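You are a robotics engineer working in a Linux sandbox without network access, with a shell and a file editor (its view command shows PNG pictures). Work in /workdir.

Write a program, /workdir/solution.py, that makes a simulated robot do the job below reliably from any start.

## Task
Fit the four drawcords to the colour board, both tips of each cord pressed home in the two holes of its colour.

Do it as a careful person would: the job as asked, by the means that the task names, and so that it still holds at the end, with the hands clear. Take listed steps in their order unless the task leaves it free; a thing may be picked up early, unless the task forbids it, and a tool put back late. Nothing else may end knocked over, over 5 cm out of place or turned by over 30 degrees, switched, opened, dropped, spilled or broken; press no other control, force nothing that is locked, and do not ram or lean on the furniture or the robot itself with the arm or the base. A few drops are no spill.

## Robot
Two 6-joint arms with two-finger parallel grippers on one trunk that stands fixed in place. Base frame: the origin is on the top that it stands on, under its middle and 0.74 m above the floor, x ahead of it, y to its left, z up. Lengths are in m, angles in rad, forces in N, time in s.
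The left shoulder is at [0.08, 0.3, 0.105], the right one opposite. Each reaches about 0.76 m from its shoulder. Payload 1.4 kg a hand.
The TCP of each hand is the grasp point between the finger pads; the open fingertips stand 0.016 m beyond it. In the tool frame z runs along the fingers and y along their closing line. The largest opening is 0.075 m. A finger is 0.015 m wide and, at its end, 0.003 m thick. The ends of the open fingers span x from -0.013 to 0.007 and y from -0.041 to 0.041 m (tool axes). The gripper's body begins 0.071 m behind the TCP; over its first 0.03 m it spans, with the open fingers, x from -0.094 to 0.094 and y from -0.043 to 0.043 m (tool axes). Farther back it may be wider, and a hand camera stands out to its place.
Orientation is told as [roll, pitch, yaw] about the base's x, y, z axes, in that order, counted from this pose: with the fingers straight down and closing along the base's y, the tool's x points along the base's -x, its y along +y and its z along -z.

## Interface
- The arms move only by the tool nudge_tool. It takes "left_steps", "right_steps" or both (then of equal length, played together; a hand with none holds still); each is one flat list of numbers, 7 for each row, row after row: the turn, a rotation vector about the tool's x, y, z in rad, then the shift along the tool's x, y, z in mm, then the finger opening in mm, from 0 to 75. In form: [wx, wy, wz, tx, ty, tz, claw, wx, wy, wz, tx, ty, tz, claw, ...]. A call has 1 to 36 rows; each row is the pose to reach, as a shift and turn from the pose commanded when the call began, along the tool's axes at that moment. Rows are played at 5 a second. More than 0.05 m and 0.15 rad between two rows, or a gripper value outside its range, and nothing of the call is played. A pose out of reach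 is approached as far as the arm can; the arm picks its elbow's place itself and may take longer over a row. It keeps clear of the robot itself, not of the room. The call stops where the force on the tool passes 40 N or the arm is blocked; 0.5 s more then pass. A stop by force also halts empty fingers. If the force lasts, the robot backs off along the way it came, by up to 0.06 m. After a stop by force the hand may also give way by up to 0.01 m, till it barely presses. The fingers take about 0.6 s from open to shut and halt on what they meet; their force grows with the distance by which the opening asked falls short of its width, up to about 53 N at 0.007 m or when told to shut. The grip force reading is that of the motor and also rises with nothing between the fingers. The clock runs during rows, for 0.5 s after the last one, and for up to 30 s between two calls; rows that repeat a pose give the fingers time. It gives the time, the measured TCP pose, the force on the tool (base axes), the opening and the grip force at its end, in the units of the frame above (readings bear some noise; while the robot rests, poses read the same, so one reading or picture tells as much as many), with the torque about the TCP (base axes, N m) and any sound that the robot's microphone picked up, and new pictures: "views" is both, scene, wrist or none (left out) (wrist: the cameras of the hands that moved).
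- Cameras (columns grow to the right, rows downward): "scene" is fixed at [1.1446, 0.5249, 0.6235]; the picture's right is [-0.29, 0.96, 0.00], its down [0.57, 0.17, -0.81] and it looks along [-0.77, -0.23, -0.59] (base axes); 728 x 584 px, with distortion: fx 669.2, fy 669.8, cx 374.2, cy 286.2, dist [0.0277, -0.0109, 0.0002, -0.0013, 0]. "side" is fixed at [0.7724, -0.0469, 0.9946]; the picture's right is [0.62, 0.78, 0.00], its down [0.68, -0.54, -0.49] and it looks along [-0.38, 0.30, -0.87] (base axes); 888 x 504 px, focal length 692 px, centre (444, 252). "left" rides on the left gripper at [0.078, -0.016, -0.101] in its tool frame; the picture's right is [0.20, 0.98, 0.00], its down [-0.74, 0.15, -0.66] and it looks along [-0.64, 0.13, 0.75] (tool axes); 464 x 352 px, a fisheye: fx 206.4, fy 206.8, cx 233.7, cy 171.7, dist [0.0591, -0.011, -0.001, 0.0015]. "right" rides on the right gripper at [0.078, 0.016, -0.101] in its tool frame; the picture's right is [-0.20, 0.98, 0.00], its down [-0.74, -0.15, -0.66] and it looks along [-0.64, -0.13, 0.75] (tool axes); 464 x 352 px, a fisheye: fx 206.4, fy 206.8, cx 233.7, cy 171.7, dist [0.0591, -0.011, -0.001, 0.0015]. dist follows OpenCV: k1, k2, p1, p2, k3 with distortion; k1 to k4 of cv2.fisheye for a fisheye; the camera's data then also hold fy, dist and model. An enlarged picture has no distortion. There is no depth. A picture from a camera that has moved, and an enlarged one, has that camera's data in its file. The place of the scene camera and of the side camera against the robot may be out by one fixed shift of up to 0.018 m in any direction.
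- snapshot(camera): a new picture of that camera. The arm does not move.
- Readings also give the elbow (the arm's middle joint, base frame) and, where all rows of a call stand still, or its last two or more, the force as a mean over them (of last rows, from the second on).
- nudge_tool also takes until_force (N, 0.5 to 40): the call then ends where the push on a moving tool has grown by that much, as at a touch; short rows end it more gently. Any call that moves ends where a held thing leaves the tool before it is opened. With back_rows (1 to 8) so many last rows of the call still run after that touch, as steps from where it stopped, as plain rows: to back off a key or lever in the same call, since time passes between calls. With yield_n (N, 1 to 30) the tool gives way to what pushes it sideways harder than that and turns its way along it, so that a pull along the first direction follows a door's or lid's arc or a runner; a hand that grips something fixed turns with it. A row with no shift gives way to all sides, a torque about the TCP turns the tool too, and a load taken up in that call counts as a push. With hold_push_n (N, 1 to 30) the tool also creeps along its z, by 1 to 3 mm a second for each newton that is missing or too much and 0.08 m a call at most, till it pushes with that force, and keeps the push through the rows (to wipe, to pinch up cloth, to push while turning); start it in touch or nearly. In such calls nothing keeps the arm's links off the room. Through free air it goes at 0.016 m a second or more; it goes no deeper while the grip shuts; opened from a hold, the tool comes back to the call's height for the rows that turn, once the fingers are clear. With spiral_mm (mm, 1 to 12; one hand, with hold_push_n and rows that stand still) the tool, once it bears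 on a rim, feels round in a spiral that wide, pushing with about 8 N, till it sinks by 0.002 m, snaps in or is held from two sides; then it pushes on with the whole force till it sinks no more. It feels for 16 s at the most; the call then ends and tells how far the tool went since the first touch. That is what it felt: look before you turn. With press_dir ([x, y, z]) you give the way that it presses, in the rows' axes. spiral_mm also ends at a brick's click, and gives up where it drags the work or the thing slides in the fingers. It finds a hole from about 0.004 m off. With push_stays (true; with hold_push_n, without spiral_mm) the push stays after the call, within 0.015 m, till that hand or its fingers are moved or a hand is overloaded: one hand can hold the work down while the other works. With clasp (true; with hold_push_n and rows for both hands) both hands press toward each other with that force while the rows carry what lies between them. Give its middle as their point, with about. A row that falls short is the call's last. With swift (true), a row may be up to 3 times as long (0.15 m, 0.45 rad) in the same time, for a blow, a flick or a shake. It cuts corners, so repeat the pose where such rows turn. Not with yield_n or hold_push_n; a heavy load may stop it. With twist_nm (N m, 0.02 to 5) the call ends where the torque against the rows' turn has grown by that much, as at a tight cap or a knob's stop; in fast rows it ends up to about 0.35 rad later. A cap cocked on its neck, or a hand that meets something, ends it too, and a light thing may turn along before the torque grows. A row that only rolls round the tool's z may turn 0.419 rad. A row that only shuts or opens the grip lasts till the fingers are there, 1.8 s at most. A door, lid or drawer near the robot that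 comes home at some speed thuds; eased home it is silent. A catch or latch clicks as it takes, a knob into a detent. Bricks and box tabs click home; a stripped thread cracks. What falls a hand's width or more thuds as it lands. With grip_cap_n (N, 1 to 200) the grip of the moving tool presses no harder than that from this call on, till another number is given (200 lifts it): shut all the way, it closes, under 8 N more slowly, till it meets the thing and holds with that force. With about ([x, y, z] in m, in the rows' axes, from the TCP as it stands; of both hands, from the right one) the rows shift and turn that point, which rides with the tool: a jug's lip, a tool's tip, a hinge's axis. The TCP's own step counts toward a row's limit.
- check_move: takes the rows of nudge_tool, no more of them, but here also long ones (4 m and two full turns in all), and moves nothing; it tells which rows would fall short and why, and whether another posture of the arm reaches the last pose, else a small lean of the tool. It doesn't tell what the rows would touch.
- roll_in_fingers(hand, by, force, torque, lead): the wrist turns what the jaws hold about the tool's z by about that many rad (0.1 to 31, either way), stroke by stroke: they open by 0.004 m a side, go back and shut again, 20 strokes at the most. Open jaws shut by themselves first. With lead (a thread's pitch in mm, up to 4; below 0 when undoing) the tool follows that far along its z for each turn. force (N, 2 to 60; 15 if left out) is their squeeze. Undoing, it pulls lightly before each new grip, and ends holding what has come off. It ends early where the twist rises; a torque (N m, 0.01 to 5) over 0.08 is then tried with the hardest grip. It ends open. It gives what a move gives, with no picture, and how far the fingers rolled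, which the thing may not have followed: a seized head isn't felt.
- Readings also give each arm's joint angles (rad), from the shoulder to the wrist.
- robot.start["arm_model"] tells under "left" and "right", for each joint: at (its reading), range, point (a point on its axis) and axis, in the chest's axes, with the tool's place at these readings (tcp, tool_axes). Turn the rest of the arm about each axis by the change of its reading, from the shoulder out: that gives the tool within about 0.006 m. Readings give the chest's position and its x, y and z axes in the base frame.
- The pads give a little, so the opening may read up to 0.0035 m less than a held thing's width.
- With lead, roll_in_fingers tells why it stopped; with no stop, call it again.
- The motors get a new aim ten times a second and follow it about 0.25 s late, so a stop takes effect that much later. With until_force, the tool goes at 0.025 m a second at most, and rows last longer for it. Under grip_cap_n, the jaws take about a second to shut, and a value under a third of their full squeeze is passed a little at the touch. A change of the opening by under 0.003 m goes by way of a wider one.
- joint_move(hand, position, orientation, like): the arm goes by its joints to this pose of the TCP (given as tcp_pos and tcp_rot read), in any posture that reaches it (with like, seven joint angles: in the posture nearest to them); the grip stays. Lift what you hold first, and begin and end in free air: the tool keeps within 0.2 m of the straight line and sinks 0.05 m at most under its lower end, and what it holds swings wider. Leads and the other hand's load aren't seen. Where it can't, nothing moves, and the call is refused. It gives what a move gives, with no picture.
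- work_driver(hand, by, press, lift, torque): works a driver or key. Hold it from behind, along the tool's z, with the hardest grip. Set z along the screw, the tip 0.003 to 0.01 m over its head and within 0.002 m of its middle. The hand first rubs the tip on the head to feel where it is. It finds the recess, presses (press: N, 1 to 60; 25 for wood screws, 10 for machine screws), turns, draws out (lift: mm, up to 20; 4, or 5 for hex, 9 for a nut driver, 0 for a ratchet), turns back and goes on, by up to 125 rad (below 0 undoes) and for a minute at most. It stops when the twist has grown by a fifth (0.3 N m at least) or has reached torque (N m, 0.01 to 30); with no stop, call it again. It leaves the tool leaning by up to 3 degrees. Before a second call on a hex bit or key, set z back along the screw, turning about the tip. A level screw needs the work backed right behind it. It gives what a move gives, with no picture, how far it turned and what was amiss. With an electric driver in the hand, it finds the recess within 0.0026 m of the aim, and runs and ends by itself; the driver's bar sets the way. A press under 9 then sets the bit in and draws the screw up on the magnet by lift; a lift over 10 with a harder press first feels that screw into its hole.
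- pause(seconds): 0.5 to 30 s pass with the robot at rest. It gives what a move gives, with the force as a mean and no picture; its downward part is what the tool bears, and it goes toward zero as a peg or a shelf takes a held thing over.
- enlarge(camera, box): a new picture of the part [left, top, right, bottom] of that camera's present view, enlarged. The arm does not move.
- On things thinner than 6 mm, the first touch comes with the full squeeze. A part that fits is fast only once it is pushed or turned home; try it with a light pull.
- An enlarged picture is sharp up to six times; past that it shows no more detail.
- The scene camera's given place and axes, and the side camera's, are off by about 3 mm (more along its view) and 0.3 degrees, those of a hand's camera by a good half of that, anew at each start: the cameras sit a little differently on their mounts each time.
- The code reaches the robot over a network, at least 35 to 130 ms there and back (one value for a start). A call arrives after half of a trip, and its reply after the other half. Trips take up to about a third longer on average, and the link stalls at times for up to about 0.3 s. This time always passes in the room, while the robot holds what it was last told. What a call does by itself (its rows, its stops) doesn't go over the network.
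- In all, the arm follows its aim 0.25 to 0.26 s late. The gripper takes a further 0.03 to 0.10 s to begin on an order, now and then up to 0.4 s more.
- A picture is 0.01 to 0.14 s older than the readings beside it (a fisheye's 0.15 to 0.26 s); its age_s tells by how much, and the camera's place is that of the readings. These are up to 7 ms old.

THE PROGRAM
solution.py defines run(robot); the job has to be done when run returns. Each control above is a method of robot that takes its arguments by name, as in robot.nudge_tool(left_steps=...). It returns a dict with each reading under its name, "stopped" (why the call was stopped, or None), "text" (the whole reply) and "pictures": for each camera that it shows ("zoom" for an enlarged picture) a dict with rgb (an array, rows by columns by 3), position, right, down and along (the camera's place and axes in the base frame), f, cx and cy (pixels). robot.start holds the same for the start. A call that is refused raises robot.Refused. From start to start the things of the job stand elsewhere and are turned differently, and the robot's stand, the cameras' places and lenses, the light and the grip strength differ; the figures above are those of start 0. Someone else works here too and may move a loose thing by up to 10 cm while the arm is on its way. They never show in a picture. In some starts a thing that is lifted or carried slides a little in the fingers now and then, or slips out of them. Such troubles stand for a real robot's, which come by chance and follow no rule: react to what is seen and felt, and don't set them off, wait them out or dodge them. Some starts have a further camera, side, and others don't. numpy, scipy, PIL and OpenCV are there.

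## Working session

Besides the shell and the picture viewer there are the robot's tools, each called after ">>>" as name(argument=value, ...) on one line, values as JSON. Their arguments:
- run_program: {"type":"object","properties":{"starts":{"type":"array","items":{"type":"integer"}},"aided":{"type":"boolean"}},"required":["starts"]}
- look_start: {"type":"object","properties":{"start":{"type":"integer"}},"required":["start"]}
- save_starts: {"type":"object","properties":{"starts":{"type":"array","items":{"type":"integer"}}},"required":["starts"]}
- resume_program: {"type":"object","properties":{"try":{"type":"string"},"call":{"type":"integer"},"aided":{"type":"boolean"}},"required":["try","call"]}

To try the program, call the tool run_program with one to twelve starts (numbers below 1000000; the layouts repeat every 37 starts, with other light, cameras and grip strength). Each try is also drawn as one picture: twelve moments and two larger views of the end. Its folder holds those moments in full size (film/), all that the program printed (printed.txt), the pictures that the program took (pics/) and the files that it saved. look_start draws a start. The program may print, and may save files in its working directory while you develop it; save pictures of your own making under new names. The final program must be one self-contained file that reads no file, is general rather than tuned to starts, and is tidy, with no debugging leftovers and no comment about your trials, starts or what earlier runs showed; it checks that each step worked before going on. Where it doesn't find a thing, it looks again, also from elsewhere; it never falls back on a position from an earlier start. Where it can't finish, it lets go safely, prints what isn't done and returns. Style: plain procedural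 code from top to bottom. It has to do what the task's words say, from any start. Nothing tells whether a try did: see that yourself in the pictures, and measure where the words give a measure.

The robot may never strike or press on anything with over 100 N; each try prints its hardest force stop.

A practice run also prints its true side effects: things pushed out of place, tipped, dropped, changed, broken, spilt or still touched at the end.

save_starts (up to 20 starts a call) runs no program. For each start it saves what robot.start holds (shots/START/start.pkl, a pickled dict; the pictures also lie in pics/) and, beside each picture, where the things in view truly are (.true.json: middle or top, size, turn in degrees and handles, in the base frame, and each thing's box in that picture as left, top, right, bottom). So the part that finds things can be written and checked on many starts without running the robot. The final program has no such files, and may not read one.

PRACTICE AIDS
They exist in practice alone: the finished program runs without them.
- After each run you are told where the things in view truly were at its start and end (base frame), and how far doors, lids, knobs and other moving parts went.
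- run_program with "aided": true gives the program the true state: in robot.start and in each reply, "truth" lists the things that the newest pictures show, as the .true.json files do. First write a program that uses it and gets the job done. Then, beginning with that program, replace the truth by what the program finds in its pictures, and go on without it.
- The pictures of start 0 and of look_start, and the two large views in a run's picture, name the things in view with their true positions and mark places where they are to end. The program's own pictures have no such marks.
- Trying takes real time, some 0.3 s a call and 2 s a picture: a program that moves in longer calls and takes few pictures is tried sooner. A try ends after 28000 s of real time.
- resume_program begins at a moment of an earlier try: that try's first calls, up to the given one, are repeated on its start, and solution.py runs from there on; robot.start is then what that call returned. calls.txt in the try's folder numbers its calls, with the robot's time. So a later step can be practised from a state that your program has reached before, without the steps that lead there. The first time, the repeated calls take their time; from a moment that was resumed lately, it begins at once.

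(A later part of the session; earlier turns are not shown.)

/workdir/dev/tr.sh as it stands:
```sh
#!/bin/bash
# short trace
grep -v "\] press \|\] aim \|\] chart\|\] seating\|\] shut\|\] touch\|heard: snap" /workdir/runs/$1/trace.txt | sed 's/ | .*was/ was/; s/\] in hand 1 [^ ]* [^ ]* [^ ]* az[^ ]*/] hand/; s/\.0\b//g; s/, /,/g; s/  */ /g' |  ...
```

>>> run_program(starts=[6,8,10,12,14,15,16,18], aided=true)

```text
start 6: the program ran to its end; ended at 1019 s after 692 calls; force stops 0; side effects: none; picture: runs/024_start6/film.png
truly, at the start (base frame, m): green drawcord middle [0.581, 0.354, 0.003]; green cord tip middle [0.576, 0.266, 0.006], turned 31.0 degrees; green cord tip middle [0.612, 0.288, 0.006], turned 31.0 degrees; red drawcord middle [0.285, 0.193, 0.003]; red cord tip middle [0.28, 0.109, 0.006], turned 12.0 degrees; red cord tip middle [0.321, 0.118, 0.006], turned 12.0 degrees; blue drawcord middle [0.665, 0.517, 0.003]; blue cord tip middle [0.694, 0.439, 0.006], turned 35.0 degrees; blue cord tip middle [0.729, 0.463, 0.006], turned 35.0 degrees; orange drawcord middle [0.411, 0.255, 0.03]; orange cord tip middle [0.436, 0.185, 0.006], turned 36.0 degrees; orange cord tip middle [0.471, 0.209, 0.006], turned 34.0 degrees; mailer right front ear middle [0.107, -0.21, 0.002], turned to -0.0 degrees (shut 90.0, open 0.0); label middle [0.168, 0.023, 0.075], turned 45.0 degrees; label feeder middle [0.141, 0.05, 0.038], turned 45.0 degrees; mailer right inner wall middle [0.098, -0.1, 0.002], turned to 0.0 degrees (shut 90.0, open 0.0)
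truly, at the end (base frame, m): green drawcord middle [0.366, 0.272, 0.088]; green cord tip middle [0.352, 0.32, 0.029], turned -26.0 degrees; green cord tip middle [0.416, 0.256, 0.029], turned 99.0 degrees; red drawcord middle [0.417, 0.327, 0.098]; red cord tip middle [0.451, 0.291, 0.029], turned -56.0 degrees; red cord tip middle [0.387, 0.355, 0.029], turned -25.0 degrees; blue drawcord middle [0.442, 0.34, 0.095]; blue cord tip middle [0.486, 0.327, 0.029], turned 108.0 degrees; blue cord tip middle [0.423, 0.391, 0.029], turned -20.0 degrees; orange drawcord middle [0.473, 0.355, 0.059]; orange cord tip middle [0.458, 0.426, 0.029], turned -164.0 degrees; orange cord tip middle [0.522, 0.362, 0.029], turned -20.0 degrees; mailer right front ear middle [0.107, -0.21, 0.002], turned to -0.0 degrees (shut 90.0, open 0.0); label middle [0.168, 0.023, 0.075], turned 45.0 degrees; mailer right inner wall middle [0.098, -0.1, 0.002], turned to 0.0 degrees (shut 90.0, open 0.0); label feeder middle [0.141, 0.05, 0.038], turned 45.0 degrees
truly, parts that move: mailer right front ear turns from 90 (shut) to 0 (open) degrees: -0 at the start, -0 to -0 on the way, -0 at the end; mailer right inner wall turns from 90 (shut) to 0 (open) degrees: 0 at the start, 0 to 0 on the way, 0 at the end; mailer right wall top turns from 90 (shut) to 0 (open) degrees: 0 at the start, 0 to 0 on the way, 0 at the end; mailer front wall turns from 90 (shut) to 0 (open) degrees: 0 at the start, 0 to 0 on the way, 0 at the end
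Done: all four cords are fitted.
calls 692 pictures 329 cpu 147 no side [0, 1, 2, 3, 4, 5, 6, 7]

start 8: the program ran to its end; ended at 710 s after 496 calls; force stops 0; side effects: none; picture: runs/024_start8/film.png
truly, at the start (base frame, m): green drawcord middle [0.573, 0.373, 0.003]; green cord tip middle [0.548, 0.292, 0.006], turned 32.0 degrees; green cord tip middle [0.583, 0.314, 0.006], turned 32.0 degrees; red drawcord middle [0.318, 0.145, 0.003]; red cord tip middle [0.311, 0.062, 0.006], turned 10.0 degrees; red cord tip middle [0.353, 0.07, 0.006], turned 10.0 degrees; blue drawcord middle [0.635, 0.51, 0.003]; blue cord tip middle [0.692, 0.449, 0.006], turned 57.0 degrees; blue cord tip middle [0.715, 0.484, 0.006], turned 57.0 degrees; orange drawcord middle [0.42, 0.184, 0.003]; orange cord tip middle [0.495, 0.146, 0.006], turned 77.0 degrees; orange cord tip middle [0.504, 0.187, 0.006], turned 78.0 degrees; stock carton middle [0.272, 0.675, 0.06], turned 41.0 degrees; mailer right front ear middle [0.107, -0.21, 0.002], turned to -0.0 degrees (shut 90.0, open 0.0); mailer right inner wall middle [0.098, -0.1, 0.002], turned to 0.0 degrees (shut 90.0, open 0.0); mailer right wall top middle [0.076, -0.122, 0.002], turned to 0.0 degrees (shut 90.0, open 0.0)
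truly, at the end (base frame, m): green drawcord middle [0.37, 0.264, 0.077]; green cord tip middle [0.352, 0.32, 0.029], turned -25.0 degrees; green cord tip middle [0.416, 0.256, 0.029], turned 104.0 degrees; red drawcord middle [0.406, 0.301, 0.065]; red cord tip middle [0.451, 0.291, 0.029], turned 74.0 degrees; red cord tip middle [0.387, 0.355, 0.029], turned -25.0 degrees; blue drawcord middle [0.439, 0.324, 0.05]; blue cord tip middle [0.487, 0.326, 0.029], turned 113.0 degrees; blue cord tip middle [0.423, 0.39, 0.029], turned -15.0 degrees; orange drawcord middle [0.476, 0.396, 0.104]; orange cord tip middle [0.458, 0.426, 0.029], turned -9.0 degrees; orange cord tip middle [0.522, 0.362, 0.029], turned 131.0 degrees; mailer right front ear middle [0.107, -0.21, 0.002], turned to -0.0 degrees (shut 90.0, open 0.0); label middle [0.168, 0.023, 0.075], turned 45.0 degrees; mailer right inner wall middle [0.098, -0.1, 0.002], turned to 0.0 degrees (shut 90.0, open 0.0); label feeder middle [0.141, 0.05, 0.038], turned 45.0 degrees
truly, parts that move: mailer right front ear turns from 90 (shut) to 0 (open) degrees: -0 at the start, -0 to -0 on the way, -0 at the end; mailer right inner wall turns from 90 (shut) to 0 (open) degrees: 0 at the start, 0 to 0 on the way, 0 at the end; mailer right wall top turns from 90 (shut) to 0 (open) degrees: 0 at the start, 0 to 0 on the way, 0 at the end; mailer front wall turns from 90 (shut) to 0 (open) degrees: 0 at the start, 0 to 0 on the way, 0 at the end
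Done: all four cords are fitted.
calls 496 pictures 243 cpu 93 side [0, 1, 2, 3, 4, 5, 6, 7]

start 10: the program ran to its end; ended at 752 s after 526 calls; force stops 0; side effects: none; picture: runs/024_start10/film.png
truly, at the start (base frame, m): green drawcord middle [0.562, 0.387, 0.004]; green cord tip middle [0.589, 0.305, 0.006], turned 54.0 degrees; green cord tip middle [0.614, 0.339, 0.006], turned 54.0 degrees; red drawcord middle [0.175, 0.177, 0.003]; red cord tip middle [0.209, 0.1, 0.006], turned 38.0 degrees; red cord tip middle [0.242, 0.126, 0.006], turned 38.0 degrees; blue drawcord middle [0.65, 0.42, 0.003]; blue cord tip middle [0.716, 0.369, 0.006], turned 66.0 degrees; blue cord tip middle [0.733, 0.408, 0.006], turned 66.0 degrees; orange drawcord middle [0.379, 0.207, 0.003]; orange cord tip middle [0.401, 0.138, 0.006], turned 12.0 degrees; orange cord tip middle [0.442, 0.146, 0.006], turned 12.0 degrees; mailer right front ear middle [0.107, -0.21, 0.002], turned to -0.0 degrees (shut 90.0, open 0.0); label middle [0.168, 0.023, 0.075], turned 45.0 degrees; label feeder middle [0.141, 0.05, 0.038], turned 45.0 degrees; mailer right inner wall middle [0.098, -0.1, 0.002], turned to 0.0 degrees (shut 90.0, open 0.0)
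truly, at the end (base frame, m): green drawcord middle [0.399, 0.299, 0.093]; green cord tip middle [0.416, 0.256, 0.029], turned -62.0 degrees; green cord tip middle [0.352, 0.32, 0.029], turned -20.0 degrees; red drawcord middle [0.403, 0.325, 0.102]; red cord tip middle [0.387, 0.355, 0.029], turned -25.0 degrees; red cord tip middle [0.451, 0.292, 0.029], turned 104.0 degrees; blue drawcord middle [0.443, 0.365, 0.104]; blue cord tip middle [0.423, 0.391, 0.029], turned -20.0 degrees; blue cord tip middle [0.487, 0.327, 0.029], turned 110.0 degrees; orange drawcord middle [0.482, 0.406, 0.104]; orange cord tip middle [0.458, 0.426, 0.029], turned -9.0 degrees; orange cord tip middle [0.521, 0.362, 0.029], turned 158.0 degrees; mailer right front ear middle [0.107, -0.21, 0.002], turned to -0.0 degrees (shut 90.0, open 0.0); label middle [0.168, 0.023, 0.075], turned 45.0 degrees; label feeder middle [0.141, 0.05, 0.038], turned 45.0 degrees; mailer right inner wall middle [0.098, -0.1, 0.002], turned to 0.0 degrees (shut 90.0, open 0.0)
truly, parts that move: mailer right front ear turns from 90 (shut) to 0 (open) degrees: -0 at the start, -0 to -0 on the way, -0 at the end; mailer right inner wall turns from 90 (shut) to 0 (open) degrees: 0 at the start, 0 to 0 on the way, 0 at the end; mailer right wall top turns from 90 (shut) to 0 (open) degrees: 0 at the start, 0 to 0 on the way, 0 at the end; mailer front wall turns from 90 (shut) to 0 (open) degrees: 0 at the start, 0 to 0 on the way, 0 at the end
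Done: all four cords are fitted.
calls 526 pictures 261 cpu 100 side [0, 1, 2, 3, 4, 5, 6, 7]

start 12: the program ran to its end; ended at 926 s after 737 calls; force stops 0; side effects: none; picture: runs/024_start12/film.png
truly, at the start (base frame, m): green drawcord middle [0.591, 0.413, 0.003]; green cord tip middle [0.651, 0.355, 0.006], turned 60.0 degrees; green cord tip middle [0.672, 0.391, 0.006], turned 60.0 degrees; red drawcord middle [0.219, 0.209, 0.003]; red cord tip middle [0.259, 0.135, 0.006], turned 43.0 degrees; red cord tip middle [0.29, 0.164, 0.006], turned 43.0 degrees; blue drawcord middle [0.573, 0.536, 0.003]; blue cord tip middle [0.621, 0.468, 0.006], turned 50.0 degrees; blue cord tip middle [0.648, 0.5, 0.006], turned 50.0 degrees; orange drawcord middle [0.427, 0.172, 0.003]; orange cord tip middle [0.471, 0.102, 0.006], turned 44.0 degrees; orange cord tip middle [0.501, 0.131, 0.006], turned 44.0 degrees; stock carton middle [0.272, 0.675, 0.06], turned 41.0 degrees; mailer right front ear middle [0.107, -0.21, 0.002], turned to -0.0 degrees (shut 90.0, open 0.0); mailer right inner wall middle [0.098, -0.1, 0.002], turned to 0.0 degrees (shut 90.0, open 0.0); mailer right wall top middle [0.076, -0.122, 0.002], turned to 0.0 degrees (shut 90.0, open 0.0)
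truly, at the end (base frame, m): green drawcord middle [0.372, 0.272, 0.097]; green cord tip middle [0.416, 0.256, 0.029], turned 77.0 degrees; green cord tip middle [0.352, 0.32, 0.029], turned -25.0 degrees; red drawcord middle [0.399, 0.317, 0.094]; red cord tip middle [0.451, 0.292, 0.029], turned -76.0 degrees; red cord tip middle [0.387, 0.355, 0.029], turned 155.0 degrees; blue drawcord middle [0.433, 0.357, 0.099]; blue cord tip middle [0.423, 0.391, 0.029], turned -15.0 degrees; blue cord tip middle [0.486, 0.327, 0.029], turned 106.0 degrees; orange drawcord middle [0.473, 0.375, 0.072]; orange cord tip middle [0.458, 0.426, 0.029], turned -126.0 degrees; orange cord tip middle [0.522, 0.362, 0.029], turned -11.0 degrees; mailer right front ear middle [0.107, -0.21, 0.002], turned to -0.0 degrees (shut 90.0, open 0.0); label middle [0.168, 0.023, 0.075], turned 45.0 degrees; label feeder middle [0.141, 0.05, 0.038], turned 45.0 degrees; mailer right inner wall middle [0.098, -0.1, 0.002], turned to 0.0 degrees (shut 90.0, open 0.0)
truly, parts that move: mailer right front ear turns from 90 (shut) to 0 (open) degrees: -0 at the start, -0 to -0 on the way, -0 at the end; mailer right inner wall turns from 90 (shut) to 0 (open) degrees: 0 at the start, 0 to 0 on the way, 0 at the end; mailer right wall top turns from 90 (shut) to 0 (open) degrees: 0 at the start, 0 to 0 on the way, 0 at the end; mailer front wall turns from 90 (shut) to 0 (open) degrees: 0 at the start, 0 to 0 on the way, 0 at the end
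Done: all four cords are fitted.
calls 737 pictures 409 cpu 149 side [0, 1, 2, 3, 4, 5, 6, 7]

start 14: the program ran to its end; ended at 995 s after 674 calls; force stops 0; side effects: none; picture: runs/024_start14/film.png
truly, at the start (base frame, m): green drawcord middle [0.592, 0.347, 0.003]; green cord tip middle [0.633, 0.271, 0.006], turned 71.0 degrees; green cord tip middle [0.647, 0.31, 0.006], turned 71.0 degrees; red drawcord middle [0.291, 0.126, 0.003]; red cord tip middle [0.341, 0.059, 0.006], turned 51.0 degrees; red cord tip middle [0.368, 0.092, 0.006], turned 51.0 degrees; blue drawcord middle [0.65, 0.545, 0.003]; blue cord tip middle [0.686, 0.47, 0.006], turned 40.0 degrees; blue cord tip middle [0.719, 0.497, 0.006], turned 40.0 degrees; orange drawcord middle [0.416, 0.145, 0.003]; orange cord tip middle [0.487, 0.101, 0.006], turned 73.0 degrees; orange cord tip middle [0.499, 0.141, 0.006], turned 73.0 degrees; stock carton middle [0.272, 0.675, 0.06], turned 41.0 degrees; mailer right front ear middle [0.107, -0.21, 0.002], turned to -0.0 degrees (shut 90.0, open 0.0); mailer right inner wall middle [0.098, -0.1, 0.002], turned to 0.0 degrees (shut 90.0, open 0.0); mailer right wall top middle [0.076, -0.122, 0.002], turned to 0.0 degrees (shut 90.0, open 0.0)
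truly, at the end (base frame, m): green drawcord middle [0.363, 0.267, 0.084]; green cord tip middle [0.352, 0.32, 0.029], turned -25.0 degrees; green cord tip middle [0.416, 0.256, 0.029], turned 124.0 degrees; red drawcord middle [0.412, 0.332, 0.106]; red cord tip middle [0.388, 0.355, 0.029], turned -25.0 degrees; red cord tip middle [0.451, 0.292, 0.029], turned 123.0 degrees; blue drawcord middle [0.445, 0.332, 0.067]; blue cord tip middle [0.423, 0.39, 0.03], turned 166.0 degrees; blue cord tip middle [0.486, 0.326, 0.029], turned -63.0 degrees; orange drawcord middle [0.471, 0.393, 0.102]; orange cord tip middle [0.458, 0.426, 0.029], turned -9.0 degrees; orange cord tip middle [0.522, 0.363, 0.029], turned 132.0 degrees; mailer right front ear middle [0.107, -0.21, 0.002], turned to -0.0 degrees (shut 90.0, open 0.0); label middle [0.168, 0.023, 0.075], turned 45.0 degrees; label feeder middle [0.141, 0.05, 0.038], turned 45.0 degrees; mailer right inner wall middle [0.098, -0.1, 0.002], turned to 0.0 degrees (shut 90.0, open 0.0)
truly, parts that move: mailer right front ear turns from 90 (shut) to 0 (open) degrees: -0 at the start, -0 to -0 on the way, -0 at the end; mailer right inner wall turns from 90 (shut) to 0 (open) degrees: 0 at the start, 0 to 0 on the way, 0 at the end; mailer right wall top turns from 90 (shut) to 0 (open) degrees: 0 at the start, 0 to 0 on the way, 0 at the end; mailer front wall turns from 90 (shut) to 0 (open) degrees: 0 at the start, 0 to 0 on the way, 0 at the end
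Done: all four cords are fitted.
calls 674 pictures 306 cpu 132 no side [0, 1, 2, 3, 4, 5, 6, 7]

start 15: the program ran to its end; ended at 755 s after 471 calls; force stops 0; side effects: none; picture: runs/024_start15/film.png
truly, at the start (base frame, m): green drawcord middle [0.588, 0.446, 0.003]; green cord tip middle [0.593, 0.362, 0.006], turned 18.0 degrees; green cord tip middle [0.633, 0.375, 0.006], turned 18.0 degrees; red drawcord middle [0.351, 0.127, 0.003]; red cord tip middle [0.39, 0.053, 0.006], turned 42.0 degrees; red cord tip middle [0.421, 0.082, 0.006], turned 42.0 degrees; blue drawcord middle [0.606, 0.584, 0.003]; blue cord tip middle [0.624, 0.503, 0.006], turned 27.0 degrees; blue cord tip middle [0.662, 0.522, 0.006], turned 27.0 degrees; orange drawcord middle [0.471, 0.225, 0.004]; orange cord tip middle [0.5, 0.201, 0.006], turned 12.0 degrees; orange cord tip middle [0.541, 0.21, 0.006], turned 12.0 degrees; stock carton middle [0.272, 0.675, 0.06], turned 41.0 degrees; mailer right front ear middle [0.107, -0.21, 0.002], turned to -0.0 degrees (shut 90.0, open 0.0); mailer right inner wall middle [0.098, -0.1, 0.002], turned to 0.0 degrees (shut 90.0, open 0.0); mailer right wall top middle [0.076, -0.122, 0.002], turned to 0.0 degrees (shut 90.0, open 0.0)
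truly, at the end (base frame, m): green drawcord middle [0.376, 0.294, 0.104]; green cord tip middle [0.352, 0.32, 0.029], turned -24.0 degrees; green cord tip middle [0.416, 0.256, 0.029], turned 99.0 degrees; red drawcord middle [0.4, 0.302, 0.085]; red cord tip middle [0.451, 0.291, 0.029], turned 144.0 degrees; red cord tip middle [0.388, 0.355, 0.029], turned -24.0 degrees; blue drawcord middle [0.459, 0.38, 0.104]; blue cord tip middle [0.423, 0.391, 0.029], turned -20.0 degrees; blue cord tip middle [0.487, 0.327, 0.029], turned -23.0 degrees; orange drawcord middle [0.464, 0.387, 0.051]; orange cord tip middle [0.458, 0.426, 0.029], turned 34.0 degrees; orange cord tip middle [0.521, 0.362, 0.029], turned -150.0 degrees; mailer right front ear middle [0.107, -0.21, 0.002], turned to -0.0 degrees (shut 90.0, open 0.0); label middle [0.168, 0.023, 0.075], turned 45.0 degrees; label feeder middle [0.141, 0.05, 0.038], turned 45.0 degrees; mailer right inner wall middle [0.098, -0.1, 0.002], turned to 0.0 degrees (shut 90.0, open 0.0)
truly, parts that move: mailer right front ear turns from 90 (shut) to 0 (open) degrees: -0 at the start, -0 to -0 on the way, -0 at the end; mailer right inner wall turns from 90 (shut) to 0 (open) degrees: 0 at the start, 0 to 0 on the way, 0 at the end; mailer right wall top turns from 90 (shut) to 0 (open) degrees: 0 at the start, 0 to 0 on the way, 0 at the end; mailer front wall turns from 90 (shut) to 0 (open) degrees: 0 at the start, 0 to 0 on the way, 0 at the end
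Done: all four cords are fitted.
calls 471 pictures 187 cpu 76 no side [0, 1, 2, 3, 4, 5, 6, 7]

start 16: the program ran to its end; ended at 827 s after 573 calls; force stops 0; side effects: none; picture: runs/024_start16/film.png
truly, at the start (base frame, m): green drawcord middle [0.591, 0.43, 0.003]; green cord tip middle [0.608, 0.348, 0.006], turned 26.0 degrees; green cord tip middle [0.646, 0.368, 0.006], turned 26.0 degrees; red drawcord middle [0.203, 0.14, 0.003]; red cord tip middle [0.261, 0.08, 0.006], turned 59.0 degrees; red cord tip middle [0.283, 0.116, 0.006], turned 59.0 degrees; blue drawcord middle [0.685, 0.405, 0.003]; blue cord tip middle [0.763, 0.376, 0.006], turned 84.0 degrees; blue cord tip middle [0.768, 0.418, 0.006], turned 84.0 degrees; orange drawcord middle [0.322, 0.166, 0.003]; orange cord tip middle [0.349, 0.086, 0.006], turned 33.0 degrees; orange cord tip middle [0.384, 0.109, 0.006], turned 33.0 degrees; mailer right front ear middle [0.107, -0.21, 0.002], turned to -0.0 degrees (shut 90.0, open 0.0); label middle [0.168, 0.023, 0.075], turned 45.0 degrees; label feeder middle [0.141, 0.05, 0.038], turned 45.0 degrees; mailer right inner wall middle [0.098, -0.1, 0.002], turned to 0.0 degrees (shut 90.0, open 0.0)
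truly, at the end (base frame, m): green drawcord middle [0.372, 0.292, 0.104]; green cord tip middle [0.352, 0.32, 0.029], turned -25.0 degrees; green cord tip middle [0.416, 0.256, 0.029], turned 105.0 degrees; red drawcord middle [0.403, 0.328, 0.103]; red cord tip middle [0.387, 0.355, 0.029], turned -26.0 degrees; red cord tip middle [0.45, 0.292, 0.029], turned 104.0 degrees; blue drawcord middle [0.436, 0.358, 0.1]; blue cord tip middle [0.423, 0.391, 0.029], turned -20.0 degrees; blue cord tip middle [0.486, 0.327, 0.029], turned 96.0 degrees; orange drawcord middle [0.472, 0.375, 0.084]; orange cord tip middle [0.522, 0.362, 0.029], turned 107.0 degrees; orange cord tip middle [0.458, 0.426, 0.029], turned -10.0 degrees; mailer right front ear middle [0.107, -0.21, 0.002], turned to -0.0 degrees (shut 90.0, open 0.0); label middle [0.168, 0.023, 0.075], turned 45.0 degrees; label feeder middle [0.141, 0.05, 0.038], turned 45.0 degrees; mailer right inner wall middle [0.098, -0.1, 0.002], turned to 0.0 degrees (shut 90.0, open 0.0)
truly, parts that move: mailer right front ear turns from 90 (shut) to 0 (open) degrees: -0 at the start, -0 to -0 on the way, -0 at the end; mailer right inner wall turns from 90 (shut) to 0 (open) degrees: 0 at the start, 0 to 0 on the way, 0 at the end; mailer right wall top turns from 90 (shut) to 0 (open) degrees: 0 at the start, 0 to 0 on the way, 0 at the end; mailer front wall turns from 90 (shut) to 0 (open) degrees: 0 at the start, 0 to 0 on the way, 0 at the end
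Done: all four cords are fitted.
calls 573 pictures 256 cpu 98 side [0, 1, 2, 3, 4, 5, 6, 7]

start 18: the program ran to its end; ended at 739 s after 491 calls; force stops 0; side effects: none; picture: runs/024_start18/film.png
truly, at the start (base frame, m): green drawcord middle [0.599, 0.32, 0.003]; green cord tip middle [0.636, 0.242, 0.006], turned 61.0 degrees; green cord tip middle [0.657, 0.279, 0.006], turned 61.0 degrees; red drawcord middle [0.284, 0.128, 0.003]; red cord tip middle [0.304, 0.046, 0.006], turned 29.0 degrees; red cord tip middle [0.341, 0.066, 0.006], turned 29.0 degrees; blue drawcord middle [0.613, 0.463, 0.003]; blue cord tip middle [0.677, 0.409, 0.006], turned 64.0 degrees; blue cord tip middle [0.695, 0.447, 0.006], turned 64.0 degrees; orange drawcord middle [0.316, 0.221, 0.003]; orange cord tip middle [0.362, 0.15, 0.006], turned 48.0 degrees; orange cord tip middle [0.39, 0.182, 0.006], turned 48.0 degrees; mailer right front ear middle [0.107, -0.21, 0.002], turned to -0.0 degrees (shut 90.0, open 0.0); label middle [0.168, 0.023, 0.075], turned 45.0 degrees; label feeder middle [0.141, 0.05, 0.038], turned 45.0 degrees; mailer right inner wall middle [0.098, -0.1, 0.002], turned to 0.0 degrees (shut 90.0, open 0.0)
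truly, at the end (base frame, m): green drawcord middle [0.362, 0.271, 0.09]; green cord tip middle [0.352, 0.32, 0.029], turned -20.0 degrees; green cord tip middle [0.416, 0.256, 0.029], turned 138.0 degrees; red drawcord middle [0.426, 0.35, 0.1]; red cord tip middle [0.388, 0.355, 0.029], turned -29.0 degrees; red cord tip middle [0.451, 0.292, 0.029], turned 10.0 degrees; blue drawcord middle [0.453, 0.37, 0.106]; blue cord tip middle [0.423, 0.391, 0.029], turned -20.0 degrees; blue cord tip middle [0.487, 0.327, 0.029], turned 125.0 degrees; orange drawcord middle [0.471, 0.371, 0.082]; orange cord tip middle [0.522, 0.362, 0.029], turned 112.0 degrees; orange cord tip middle [0.458, 0.426, 0.029], turned -10.0 degrees; mailer right front ear middle [0.107, -0.21, 0.002], turned to -0.0 degrees (shut 90.0, open 0.0); label middle [0.168, 0.023, 0.075], turned 45.0 degrees; label feeder middle [0.141, 0.05, 0.038], turned 45.0 degrees; mailer right inner wall middle [0.098, -0.1, 0.002], turned to 0.0 degrees (shut 90.0, open 0.0)
truly, parts that move: mailer right front ear turns from 90 (shut) to 0 (open) degrees: -0 at the start, -0 to -0 on the way, -0 at the end; mailer right inner wall turns from 90 (shut) to 0 (open) degrees: 0 at the start, 0 to 0 on the way, 0 at the end; mailer right wall top turns from 90 (shut) to 0 (open) degrees: 0 at the start, 0 to 0 on the way, 0 at the end; mailer front wall turns from 90 (shut) to 0 (open) degrees: 0 at the start, 0 to 0 on the way, 0 at the end
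Done: all four cords are fitted.
calls 491 pictures 236 cpu 91 side [0, 1, 2, 3, 4, 5, 6, 7]
```

```bash
cd /workdir; cp -r src src_024; for s in 6 8 10 12 14 15 16 18; do echo "== $s"; grep -h "pop\|thud\|left the\|pressed again\|second 0\|again 0\|again None\|blocked\|out of reach\|True$" runs/024_start$s/trace.txt | cut -c1-150; grep -c "\] take" runs/024_start$s/trace.txt; done
```

```text
== 6
   ! 73 107.9 stopped in row 11 (left hand): the held thing left the tool; the commanded pose is now the measured one ['stopped in row 11 (left hand):
   ! 173 228.9 stopped in row 2 (left hand): the held thing left the tool; the commanded pose is now the measured one ['stopped in row 2 (left hand): 
   ! 174 229.9 stopped in row 2 (left hand): the held thing left the tool; the commanded pose is now the measured one ['stopped in row 2 (left hand): 
   ! 175 231.3 stopped in row 2 (left hand): the held thing left the tool; the commanded pose is now the measured one ['stopped in row 2 (left hand): 
   ! 176 232.2 stopped in row 2 (left hand): the held thing left the tool; the commanded pose is now the measured one ['stopped in row 2 (left hand): 
[217 266s] shift to [-34.4, 146.1, 19.9] from [126.2, 182.6, 184.9] cost -0.48 True
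   ! 223 283.9 stopped in row 3 (left hand): the held thing left the tool; the commanded pose is now the measured one ['stopped in row 3 (left hand): 
23
== 8
10
== 10
   ! 422 607.5 stopped in row 11 (left hand): the held thing left the tool; the commanded pose is now the measured one ['stopped in row 11 (left hand)
11
== 12
[140 201s] pressed again [-1.7, -1.0, -12.7] F [1.3, 0.5, 15.3]
14
== 14
[631 910s] second 0  [[-74, 47, 29, 3], [8, 95, 14, 36]]
19
== 15
   ! 168 260.5 stopped in row 3 (left hand): the held thing left the tool; the commanded pose is now the measured one ['stopped in row 3 (left hand): 
   ! 169 261.4 stopped in row 2 (left hand): the held thing left the tool; the commanded pose is now the measured one ['stopped in row 2 (left hand): 
10
== 16
   ! 260 361.9 stopped in row 14 (left hand): the held thing left the tool; the commanded pose is now the measured one ['stopped in row 14 (left hand)
11
== 18
10
```

```bash
cd /workdir; dev/tr.sh 024_start6 135 | grep -v "rough\|shapes" | sed -n 2,75p
```

```text
[23 36s] ===== orange
[31 39s] examine 4 o[-69,-117,7] az-102 tilt88 p[0.71] b0.05 e[-1,-2,1]/90 | o[-109,-110,8] az-110 tilt77 p[0.73] b0.04 e[1,-3,2]/92 
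[31 39s] shift to [87.1,164.8,19.6] from [127.1,167.2,229.6] cost 0.54 False
[31 39s] take 0.006 slant 85 cost 0 [-0.02 -0.09 -1. ] [-68.3,-114.4,16.6]
[35 46s] again 1 o[-69,-117,6] az-101 tilt92 p[0.62 0.83] b0.04 e[-1,-2,0]/90 
[37 50s] down [0.6,0.1,0.4] F [1.8,0.4,5.8] open 0.0246
[53 74s] examine 5 o[79,137,6] az20 tilt90 p[0.78] b0.02 e[-2,0,-2]/103 | o[80,175,8] az36 tilt80 p[0.74] b0.05 e[-2,-1,-2]/108 
[53 74s] shift to [96.9,149.8,20.2] from [121.4,109,230.2] cost 0.35 False
[53 74s] take 0.006 slant 65 cost 0.05 [ 0.34 0.25 -0.91] [73.4,170.1,17.2]
[57 85s] again 1 o[80,176,7] az19 tilt95 p[0.76 0.8 ] b0.04 e[-2,0,-3]/108 
[65 90s] examine 6 o[79,137,6] az21 tilt90 p[0.78] b0.02 e[-2,0,-2]/103 | o[80,173,9] az42 tilt75 p[0.74] b0.05 e[-2,-2,-1]/108 
[65 90s] shift to [101.3,149.9,19.7] from [141.2,151.1,229.7] cost 0.35 False
[65 90s] take 0.006 slant 80 cost 0.01 [ 0.16 0.06 -0.98] [75.7,135.2,16.7]
[69 100s] again 1 o[79,136,7] az12 tilt97 p[0.75 0.84] b0.04 e[-2,-1,-1]/103 
[71 104s] down [0.7,0.3,-0.7] F [1.4,0.4,5.1] open 0.024
 ! 73 107.9 stopped in row 11 (left hand): the held thing left the tool; the commanded pose is now the measured one ['stopped in row 11
[87 121s] examine 5 o[79,180,8] az31 tilt100 p[0.83] b0.02 e[-1,-1,-2]/108 | o[86,136,8] az28 tilt97 p[0.81] b0.01 e[-2,-1,-1]/104 
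[87 121s] take 0.006 slant 40 cost 0.27 [ 0.72 0.27 -0.64] [65,173.6,14.8]
[91 126s] again 1 o[79,179,8] az24 tilt105 p[0.81 0.86] b0.03 e[-1,-2,-2]/108 
[99 130s] examine 6 o[79,180,8] az31 tilt100 p[0.84] b0.02 e[-1,-1,-2]/108 | o[86,136,8] az28 tilt97 p[0.81] b0.01 e[-2,-1,-1]/104 
[99 130s] take 0.006 slant 40 cost 0.57 [ 0.72 0.27 -0.64] [65,173.6,14.8]
[103 136s] again 1 o[79,180,8] az24 tilt104 p[0.81 0.86] b0.03 e[-1,-1,-2]/108 
[105 140s] down [-1.4,-1.6,-0.5] F [-1.1,-4,9.2] open 0.0239
[121 160s] examine 5 o[102,152,6] az13 tilt88 p[0.78] b0.02 e[-1,0,-3]/107 | o[79,101,11] az35 tilt55 p[0.71] b0.06 e[-1,-4,3]/103 
[121 160s] shift to [99.5,149.8,19.9] from [139.5,151.1,229.9] cost 0.33 False
[121 160s] take 0.006 slant 70 cost 0.03 [ 0.33 0.08 -0.94] [96.4,150.4,16.9]
[125 171s] again 1 o[101,151,7] az1 tilt96 p[0.74 0.83] b0.04 e[-2,0,-2]/107 
[127 174s] down [0.3,-1.5,0.9] F [0.2,0.4,1.1] open 0.0245
[143 194s] examine 2 o[103,145,7] az5 tilt84 p[0.72] b0.04 e[-1,-1,-2]/107 | o[107,127,27] az-13 tilt105 p[0.68] b0.07 e[3,-19,18]/107 
[143 194s] take 0.006 slant 40 cost 0.38 [ 0.76 0.07 -0.64] [87.5,143.9,14.7]
[147 200s] again 1 o[102,145,7] az-9 tilt99 p[0.73 0.84] b0.05 e[-2,-1,-2]/107 
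[155 204s] examine 2 o[103,145,7] az7 tilt82 p[0.73] b0.04 e[-1,-1,-2]/107 | o[109,128,27] az7 tilt81 p[0.68] b0.06 e[4,-18,18]/107 
[155 204s] take 0.006 slant 40 cost 0.68 [ 0.76 0.09 -0.64] [87.7,143.3,14.7]
[159 210s] again 1 o[102,145,8] az-9 tilt100 p[0.73 0.82] b0.05 e[-2,-1,-1]/107 
[167 214s] examine 2 o[103,145,7] az7 tilt82 p[0.74] b0.04 e[-1,-1,-2]/107 | o[108,126,29] az-15 tilt107 p[0.69] b0.07 e[3,-20,20]/107 
[167 214s] shift to [-26.1,181.6,19] from [145,151.2,184] cost 0.5 False
[167 214s] take 0.002 slant -90 cost 0.18 [ 0. 0. -1.] [-30.4,163.7,16]
[171 226s] down [-0,-0.8,-1.4] F [0.7,-2.1,4.3] open 0.0317
 ! 173 228.9 stopped in row 2 (left hand): the held thing left the tool; the commanded pose is now the measured one ['stopped in row 2 
 ! 174 229.9 stopped in row 2 (left hand): the held thing left the tool; the commanded pose is now the measured one ['stopped in row 2 
 ! 175 231.3 stopped in row 2 (left hand): the held thing left the tool; the commanded pose is now the measured one ['stopped in row 2 
 ! 176 232.2 stopped in row 2 (left hand): the held thing left the tool; the commanded pose is now the measured one ['stopped in row 2 
[189 240s] examine 3 o[102,144,7] az6 tilt80 p[0.73] b0.04 e[-1,0,-2]/106 | o[104,133,20] az-12 tilt102 p[0.69] b0.07 e[2,-12,11]/106 
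[189 240s] take 0.006 slant 40 cost 0.98 [ 0.76 0.08 -0.64] [86.5,142.7,14.7]
[193 246s] again 1 o[101,144,8] az-11 tilt98 p[0.73 0.83] b0.05 e[-2,-1,-1]/106 
[201 250s] examine 2 o[102,144,7] az5 tilt81 p[0.72] b0.04 e[-1,0,-2]/106 | o[107,128,26] az6 tilt80 p[0.67] b0.06 e[4,-17,17]/106 
[201 250s] take 0.006 slant 40 cost 1.28 [ 0.76 0.07 -0.64] [86.2,142.9,14.7]
[205 256s] again 1 o[101,144,8] az-11 tilt99 p[0.72 0.84] b0.05 e[-2,0,-1]/106 
[213 261s] examine 2 o[103,138,15] az42 tilt50 p[0.71] b0.06 e[0,-7,6]/106 | o[106,125,29] az42 tilt52 p[0.7] b0.06 e[4,-20,20]/106 
[217 266s] examine 3 o[102,143,9] az-18 tilt106 p[0.74 0.89] b0.05 e[-1,-1,0]/106 | o[51,92,9] az-34 tilt105 p[0.4 0.82] b0.02 e[0,-2,1
[217 266s] shift to [-34.4,146.1,19.9] from [126.2,182.6,184.9] cost -0.48 True
[217 266s] take 0.002 slant -110 cost -0.77 [ 0.17 0.29 -0.94] [-31.4,185.5,16.9]
[221 281s] down [0,-1.7,-0.6] F [0.1,-2.2,6.3] open 0.0324
 ! 223 283.9 stopped in row 3 (left hand): the held thing left the tool; the commanded pose is now the measured one ['stopped in row 3 
[239 308s] examine 5 o[99,155,7] az-2 tilt88 p[0.81] b0.01 e[-2,0,-1]/74 | o[60,225,8] az28 tilt80 p[0.82] b0.01 e[-1,-2,0]/80 
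[239 308s] take 0.006 slant 40 cost 0.17 [ 0.67 0.36 -0.64] [46.7,217.7,15]
[243 315s] again 1 o[60,227,7] az29 tilt81 p[0.81 0.72] b0.04 e[-2,-1,-1]/80 
[245 318s] down [0.2,1.3,-1.6] F [-1.3,-0.3,5.3] open 0.0241
[258 343s] hand tilt2 p[0.32 0.6 ] b0.02 e[-1,-2,1]/1 was [-2,0,15.9] 30 now [-3.1,0.3,14.1] 32 -0 
[277 369s] second 1 o[83,111,14] az26 tilt40 p[0.86 0.8 0.83 0.81] b0.03 e[-1,-2,1]/40 
[277 369s] take 0.006 slant 40 cost 0.69 [ 0.24 -0.3 -0.93] [76.4,112.8,29.2]
[282 382s] again 1 o[83,112,13] az26 tilt40 p[0.81 0.67] b0.03 e[-2,-1,0]/41 
[285 387s] down [0.9,0.8,0.2] F [-0.9,0.9,1.5] open 0.0318
[296 412s] hand tilt3 p[0.54 0.42] b0.02 e[-1,-1,1]/5 was [-3.3,0,17.2] 40 now [-3,0.1,16.8] 41 0 
[314 433s] hand tilt3 p[0.52 0.39] b0.02 e[0,-2,1]/5 was [-2.6,0.1,16.2] 41 now [-2.6,0.3,16.3] 42 0 
[323 448s] seated [6,7]
[333 456s] check 6 1.00 0.8 1 o[76,-45,30] az-159 tilt2 p[0.46 0.66 0.61 0.5 ] b0.01 e[-1,-3,1]/3 
[333 456s] check 7 1.00 0.5 1 o[75,45,30] az101 tilt0 p[0.48 0.6 0.51 0.54] b0.01 e[-1,-2,1]/1 
[333 456s] ===== blue
[341 462s] examine 4 b[293,-120,6] az-99 tilt92 p[0.71] b0.10 e[-1,-1,0]/90 | b[251,-112,6] az-98 tilt92 p[0.71] b0.10 e[-1,-2,0]/90 
[341 462s] shift to [155.7,121.3,18.3] from [218.9,-44.4,183.3] cost 0.75 False
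[341 462s] take 0.002 slant -135 cost 0.33 [ 0.67 -0.23 -0.71] [290.7,20,15.3]
[345 473s] down [0.1,-0.3,1.3] F [-6.4,-2.4,0.4] open 0.0318
[362 497s] examine 4 b[228,-6,6] az-69 tilt92 p[0.65] b0.12 e[-1,-1,0]/90 | b[186,-15,6] az-69 tilt91 p[0.64] b0.14 e[-1,-2,0]/90 
```

```bash
cd /workdir; dev/tr.sh 024_start6 135 | grep -v "rough\|shapes\|check\|hand tilt\|again 1" | sed -n 57,100p; echo; dev/tr.sh 024_start14 135 | grep -v "rough\|shapes\|check\|hand tilt\|again 1\|down"
```

```text
[345 473s] down [0.1,-0.3,1.3] F [-6.4,-2.4,0.4] open 0.0318
[362 497s] examine 4 b[228,-6,6] az-69 tilt92 p[0.65] b0.12 e[-1,-1,0]/90 | b[186,-15,6] az-69 tilt91 p[0.64] b0.14 e[-1,-2,0]/90 
[362 497s] take 0.006 slant 40 cost 0.08 [ 0.27 -0.72 -0.64] [222.6,8.7,14.7]
[369 509s] down [0.9,-1.3,0.7] F [1.4,2.2,3.9] open 0.024
[403 563s] second 1 b[21,98,17] az18 tilt4 p[0.67 0.62 0.79 0.67] b0.13 e[-1,-2,1]/5 
[403 563s] take 0.006 slant 22 cost 0.47 [ 0.09 -0.37 -0.93] [19.7,102.1,32.3]
[411 580s] down [-0,1.6,-0.7] F [0.2,1.1,0.9] open 0.0316
[432 622s] seated [4,5,6,7]
[442 632s] ===== red
[450 640s] examine 4 r[-239,-76,6] az-126 tilt88 p[0.85] b0.01 e[0,-2,0]/90 | r[-268,-57,14] az-119 tilt95 p[0.82] b0.02 e[6,-6,8]/90 
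[450 640s] take 0.006 slant 40 cost 0.13 [-0.45 -0.62 -0.64] [-229.8,-63.5,14.7]
[456 650s] down [1.2,0.3,-0.6] F [0,3.3,6] open 0.0244
[490 707s] second 1 r[-25,101,17] az10 tilt4 p[0.83 0.75 0.81 0.81] b0.03 e[0,-3,1]/5 
[490 707s] take 0.006 slant 22 cost 0.33 [ 0.39 0.22 -0.89] [-29.6,98,31.8]
[497 722s] down [-0.4,3.7,-0.8] F [-3.6,2,0.2] open 0.0317
[515 749s] seated [2,3,4,5,6,7]
[525 759s] ===== green
[533 767s] examine 4 g[87,-161,6] az-103 tilt91 p[0.72] b0.07 e[0,-1,0]/90 | g[46,-151,6] az-103 tilt91 p[0.72] b0.08 e[0,-1,0]/90 
[533 767s] shift to [91.6,150.4,19.4] from [144.2,193.6,229.4] cost 0.63 False
[533 767s] take 0.006 slant 55 cost 0.33 [-0.23 -0.53 -0.82] [50.3,-138,16.4]
[539 782s] down [1.1,0.3,1.5] F [0.6,0.3,0.2] open 0.0234
[555 807s] examine 3 g[108,239,9] az38 tilt82 p[0.84] b0.02 e[-1,-6,3]/90 | g[111,229,20] az37 tilt84 p[0.83] b0.02 e[2,-17,14]/90 
[559 812s] examine 2 g[108,244,6] az29 tilt91 p[0.85 0.87] b0.02 e[-1,-2,0]/90 | g[88,244,33] az20 tilt63 p[-0. 0.56] b0.02 e[-21,-1,27
[562 812s] examine 2 g[109,155,6] az3 tilt90 p[0.79 0.83] b0.03 e[-1,-1,0]/90 | g[119,199,49] az12 tilt107 p[ 0.77 -0.01] b0.03 e[9,43,
[562 812s] shift to [87.1,149.9,19.4] from [127.5,257.2,229.4] cost 0.62 False
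[562 812s] take 0.006 slant 85 cost 0.05 [ 0.09 0. -1. ] [105.8,154.5,16.4]
[569 827s] down [1,0.8,-0.9] F [2.8,2.1,5.4] open 0.0237
[585 846s] examine 3 g[92,246,10] az42 tilt81 p[0.84] b0.02 e[-1,-6,4]/90 | g[96,233,23] az36 tilt87 p[0.83] b0.02 e[3,-19,17]/90 
[589 852s] examine 2 g[92,251,6] az32 tilt91 p[0.85 0.88] b0.02 e[-1,-1,0]/90 | g[103,210,46] az28 tilt96 p[ 0.79 -0.11] b0.11 e[10,-42
[592 852s] examine 2 g[90,152,12] az0 tilt92 p[0.76 0.51] b0.05 e[-1,-2,-1]/90 | g[96,127,39] az-15 tilt107 p[ 0.74 -0.01] b0.05 e[5,-2
[592 852s] take 0.006 slant 42 cost 0.16 [ 0.77 0. -0.64] [74.1,151.7,18.9]
[598 862s] down [0.6,1.1,0.8] F [0.7,0.9,2.8] open 0.0243
[651 940s] second 1 g[7,94,14] az59 tilt34 p[0.82 0.84 0.73 0.41] b0.05 e[-1,-3,1]/39 
[651 940s] take 0.006 slant 39 cost 0.46 [ 0.17 -0.18 -0.97] [3.2,92.6,30.2]
[658 955s] down [-0.7,2.6,-2] F [0.1,0.5,1.2] open 0.032
[681 999s] seated [0,1,2,3,4,5,6,7]

[24 38s] survey 9 [1.2 3.2 0.8 1.3 0.9 3.2 3.2 1.3 1.7] [0.5,2.8,-5.1,36.3,41.9,28,-6.6,3,2,4.5,10.6,11.7,-0.9,0.3,-1,-1.3,3.5,-0.2,-3.
[27 38s] ===== orange
[37 42s] examine 4 o[-135,-204,7] az-60 tilt87 p[0.8] b0.00 e[-2,-1,1]/90 | o[-109,-188,27] az-60 tilt87 p[0.84] b0.01 e[-13,-5,21]/90 
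[37 42s] take 0.006 slant 40 cost 0.08 [ 0.38 -0.66 -0.64] [-143.2,-190.9,14.7]
[96 128s] second 1 o[123,48,17] az103 tilt18 p[0.87 0.83 0.88 0.81] b0.02 e[-1,-3,1]/18 
[96 128s] take 0.006 slant 42 cost 0.77 [-0.14 -0.43 -0.89] [125.3,50.6,33.5]
[127 192s] seated [6,7]
[137 201s] ===== blue
[147 208s] examine 4 b[309,-88,7] az-91 tilt87 p[0.8] b0.03 e[-2,-1,1]/90 | b[261,-85,13] az-58 tilt54 p[0.74] b0.04 e[-8,-2,7]/90 
[147 208s] shift to [168.7,77.8,18.3] from [295.1,-16.2,183.3] cost 1.09 False
[147 208s] take 0.002 slant -135 cost 0.57 [ 0.31 -0.64 -0.71] [270.6,24.9,15.3]
[171 251s] examine 3 b[268,32,6] az-19 tilt92 p[0.6] b0.02 e[-2,-1,-1]/94 | b[268,18,7] az-11 tilt94 p[0.58] b0.01 e[-2,-2,0]/94 
[171 251s] take 0.006 slant 40 cost 0.26 [ 0.67 -0.37 -0.64] [253.5,37.9,14.7]
[188 267s] examine 4 b[269,31,6] az-22 tilt92 p[0.66] b0.02 e[-1,-1,0]/93 | b[268,13,14] az29 tilt34 p[0.54] b0.02 e[-7,-5,7]/95 
[188 267s] take 0.006 slant 40 cost 0.38 [ 0.71 -0.29 -0.64] [254.7,36.6,14.7]
[206 284s] examine 4 b[272,30,6] az-22 tilt93 p[0.66] b0.02 e[-2,-2,-1]/93 | b[268,12,15] az36 tilt30 p[0.51] b0.03 e[-9,-6,8]/95 
[206 284s] shift to [106.6,134.6,19.4] from [146.6,135.8,229.4] cost 0.53 False
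[206 284s] take 0.006 slant 55 cost 0.09 [ 0.53 -0.22 -0.82] [259.5,35,16.4]
[224 306s] examine 4 b[273,29,7] az-23 tilt93 p[0.66] b0.02 e[-2,-2,1]/93 | b[273,11,13] az30 tilt35 p[0.55] b0.02 e[-6,-5,6]/95 
[224 306s] take 0.006 slant 40 cost 0.56 [ 0.75 -0.18 -0.64] [258.4,34.1,14.7]
[242 324s] examine 4 b[277,28,7] az-22 tilt92 p[0.64] b0.02 e[-2,-2,0]/94 | b[279,14,7] az-11 tilt93 p[0.61] b0.01 e[-2,-2,0]/95 
[242 324s] take 0.006 slant 40 cost 0.08 [ 0.75 -0.14 -0.64] [264.1,17.2,14.7]
[259 340s] examine 4 b[277,28,7] az-21 tilt93 p[0.64] b0.02 e[-2,-2,0]/94 | b[274,11,14] az32 tilt33 p[0.53] b0.03 e[-7,-5,7]/94 
[259 340s] shift to [-23.4,130.3,19.7] from [144.8,168.7,184.7] cost 0.61 False
[259 340s] take 0.002 slant -100 cost 0.19 [ 0.04 -0.17 -0.98] [146.2,55.3,16.7]
[283 378s] examine 6 b[114,116,7] az1 tilt93 p[0.84] b0.02 e[-2,-3,0]/95 | b[103,164,7] az3 tilt92 p[0.83] b0.02 e[-2,-2,0]/94 
[283 378s] take 0.006 slant 40 cost 0.15 [ 0.76 0.04 -0.64] [87.8,162.8,14.7]
[350 470s] second 1 b[20,91,17] az11 tilt8 p[0.73 0.64 0.8 0. ] b0.04 e[-1,-2,1]/7 
[350 470s] take 0.006 slant 18 cost 0.8 [ 0.29 -0.31 -0.91] [16.5,95.3,31.4]
[378 528s] seated [4,5,6,7]
[388 538s] ===== red
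[398 545s] examine 4 r[-267,-131,7] az-82 tilt86 p[0.83] b0.01 e[-1,-1,1]/90 | r[-225,-127,7] az-80 tilt82 p[0.83] b0.01 e[-2,-1,1]/90 
[398 545s] shift to [-24.4,166.1,19] from [143.8,189.6,184] cost 0.61 False
[398 545s] take 0.002 slant 90 cost 0.18 [ 0. 0. -1.] [-272.8,-1.7,16]
[413 569s] examine 4 r[-267,-131,7] az-82 tilt86 p[0.83] b0.01 e[-1,-1,1]/90 | r[-225,-126,7] az-81 tilt86 p[0.82] b0.01 e[-1,-1,1]/90 
[413 569s] shift to [-30.1,176.8,19] from [143.6,189.6,184] cost 0.61 False
[413 569s] take 0.002 slant 90 cost 0.18 [ 0. 0. -1.] [-262.4,4.7,16]
[428 592s] examine 4 r[-267,-131,7] az-81 tilt86 p[0.83] b0.01 e[-1,-1,1]/90 | r[-225,-126,7] az-82 tilt87 p[0.82] b0.01 e[-1,-1,1]/90 
[428 592s] shift to [-12.1,169.3,19] from [160.1,157.1,184] cost 0.64 False
[428 592s] take 0.002 slant 90 cost 0.2 [ 0. 0. -1.] [-248.7,4.4,16]
[452 642s] examine 4 r[117,141,7] az6 tilt93 p[0.84] b0.01 e[-3,-2,1]/90 | r[106,136,13] az150 tilt36 p[0.57] b0.11 e[-14,-7,7]/90 
[452 642s] take 0.006 slant 40 cost 0.08 [ 0.76 0.07 -0.64] [101.8,139.2,14.7]
[491 702s] second 1 r[76,92,15] az54 tilt26 p[0.83 0.93 0.9 0.63] b0.01 e[-1,-3,0]/27 
[491 702s] take 0.006 slant 33 cost 0.78 [ 0.47 -0.22 -0.85] [69.6,92.6,29]
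[547 792s] seated [2,3,4,5,6,7]
[557 802s] ===== green
[567 810s] examine 4 g[88,-188,7] az-63 tilt88 p[0.84] b0.01 e[-2,-1,1]/90 | g[124,-170,8] az-73 tilt101 p[0.83] b0.01 e[-3,-2,2]/90 
[567 810s] shift to [109.2,134.7,19.7] from [160.1,176.8,229.7] cost 0.51 False
[567 810s] take 0.006 slant 60 cost 0.07 [ 0.23 -0.44 -0.87] [82.9,-178.2,16.7]
[591 847s] examine 3 g[119,137,6] az7 tilt92 p[0.82] b0.03 e[-3,-2,0]/90 | g[107,132,15] az106 tilt23 p[0.61] b0.06 e[-15,-7,9]/90 
[591 847s] take 0.006 slant 40 cost 0.38 [ 0.76 0.09 -0.64] [103.2,135.2,14.7]
[631 910s] second 0 [[-74,47,29,3],[8,95,14,36]]
[635 918s] examine 2 g[7,93,14] az50 tilt35 p[0.63 0.95] b0.05 e[-1,-2,0]/36 | g[-18,74,54] az29 tilt42 p[ 0.59 -0.19] b0.19 e[-26,-21,
[635 918s] take 0.006 slant 31 cost 0.57 [ 0.5 -0.08 -0.86] [0.2,92.6,27.1]
[663 974s] seated [0,1,2,3,4,5,6,7]
```

```bash
cd /workdir; awk '/===== red/,/second/' runs/024_start14/trace.txt | grep -v "rough\|examine\|chart" | cut -c1-140 | head -14; awk '/^\[171 /,/^\[259 /' runs/024_start14/trace.txt | grep "down\|shut\|again"| cut -c1-120; ls runs/024_start14; grep -c "shut.*open 0.00[0-4]" runs/024*/trace.txt; grep -h "shut.*open 0.00[0-4]" runs/02[34]*/trace.txt | sed 's/.*open //' | sort | uniq -c
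```

```text
[388 538s] ===== red
[398 545s] shift to [-24.4, 166.1, 19.0] from [143.8, 189.6, 184.0] cost 0.61 False
[398 545s] take 0.002 slant 90 cost 0.18 [ 0.  0. -1.] [-272.8, -1.7, 16.0]
[402 563s] down [-1.0, 0.0, 10.3] F [2.3, 0.7, 15.5] open 0.0325
[413 569s] shift to [-30.1, 176.8, 19.0] from [143.6, 189.6, 184.0] cost 0.61 False
[413 569s] take 0.002 slant 90 cost 0.18 [ 0.  0. -1.] [-262.4, 4.7, 16.0]
[417 586s] down [0.3, 1.0, 6.6] F [2.6, 2.3, 13.4] open 0.0325
[428 592s] shift to [-12.1, 169.3, 19.0] from [160.1, 157.1, 184.0] cost 0.64 False
[428 592s] take 0.002 slant 90 cost 0.2 [ 0.  0. -1.] [-248.7, 4.4, 16.0]
[432 609s] down [-1.2, 0.7, -1.9] F [-1.2, 1.3, 6.0] open 0.0322
[434 616s] shut [-0.3, -1.0, -1.4] F [0.5, -1.3, 6.1] open 0.0032
[452 642s] take 0.006 slant 40 cost 0.08 [ 0.76  0.07 -0.64] [101.8, 139.2, 14.7]
[456 647s] again 1 r[117, 141, 7] az7 tilt89 p[0.52 0.76] b0.03 e[-3, -2, 1]/90 
[458 651s] down [-0.5, -1.6, -0.4] F [-3.1, -2.1, 8.0] open 0.0243
[175 257s] again 1 b[268, 32, 7] az-21 tilt95 p[0.51 0.57] b0.02 e[-1, -1, 0]/94 
[177 261s] down [4.4, -3.8, 9.9] F [-1.2, -0.5, 3.2] open 0.0242
[192 274s] again 1 b[269, 30, 7] az-22 tilt92 p[0.6  0.62] b0.03 e[-1, -2, 1]/93 
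[195 278s] down [3.3, -3.4, 7.9] F [-0.8, -0.6, 3.1] open 0.0242
[210 296s] again 1 b[273, 31, 6] az-22 tilt92 p[0.6  0.64] b0.03 e[-1, -1, -1]/93 
[213 300s] down [2.1, -2.2, 7.2] F [3.1, 0.1, 4.5] open 0.0242
[228 313s] again 1 b[273, 29, 7] az-22 tilt92 p[0.67 0.66] b0.02 e[-1, -2, 1]/93 
[231 318s] down [4.2, -4.1, 6.9] F [0.2, -1.1, 3.6] open 0.0242
[246 331s] again 1 b[279, 15, 7] az-11 tilt94 p[0.41 0.5 ] b0.03 e[-2, -1, 0]/95 
[248 334s] down [6.9, -5.4, 11.2] F [-0.8, 0.2, 3.3] open 0.0242
calls.txt
film
film.png
fits0.jpg
fits1.jpg
log.pkl
pics
printed.txt
shots0.jpg
solution.py
trace.txt
runs/024_start10/trace.txt:1
runs/024_start12/trace.txt:2
runs/024_start14/trace.txt:3
runs/024_start15/trace.txt:1
runs/024_start16/trace.txt:2
runs/024_start18/trace.txt:1
runs/024_start6/trace.txt:3
runs/024_start8/trace.txt:1
      1 0.0022
      2 0.0028
      1 0.0029
      3 0.003
      2 0.0031
      4 0.0032
      3 0.0033
      6 0.0034
      4 0.0035
      5 0.0036
      2 0.0037
      1 0.0039
```

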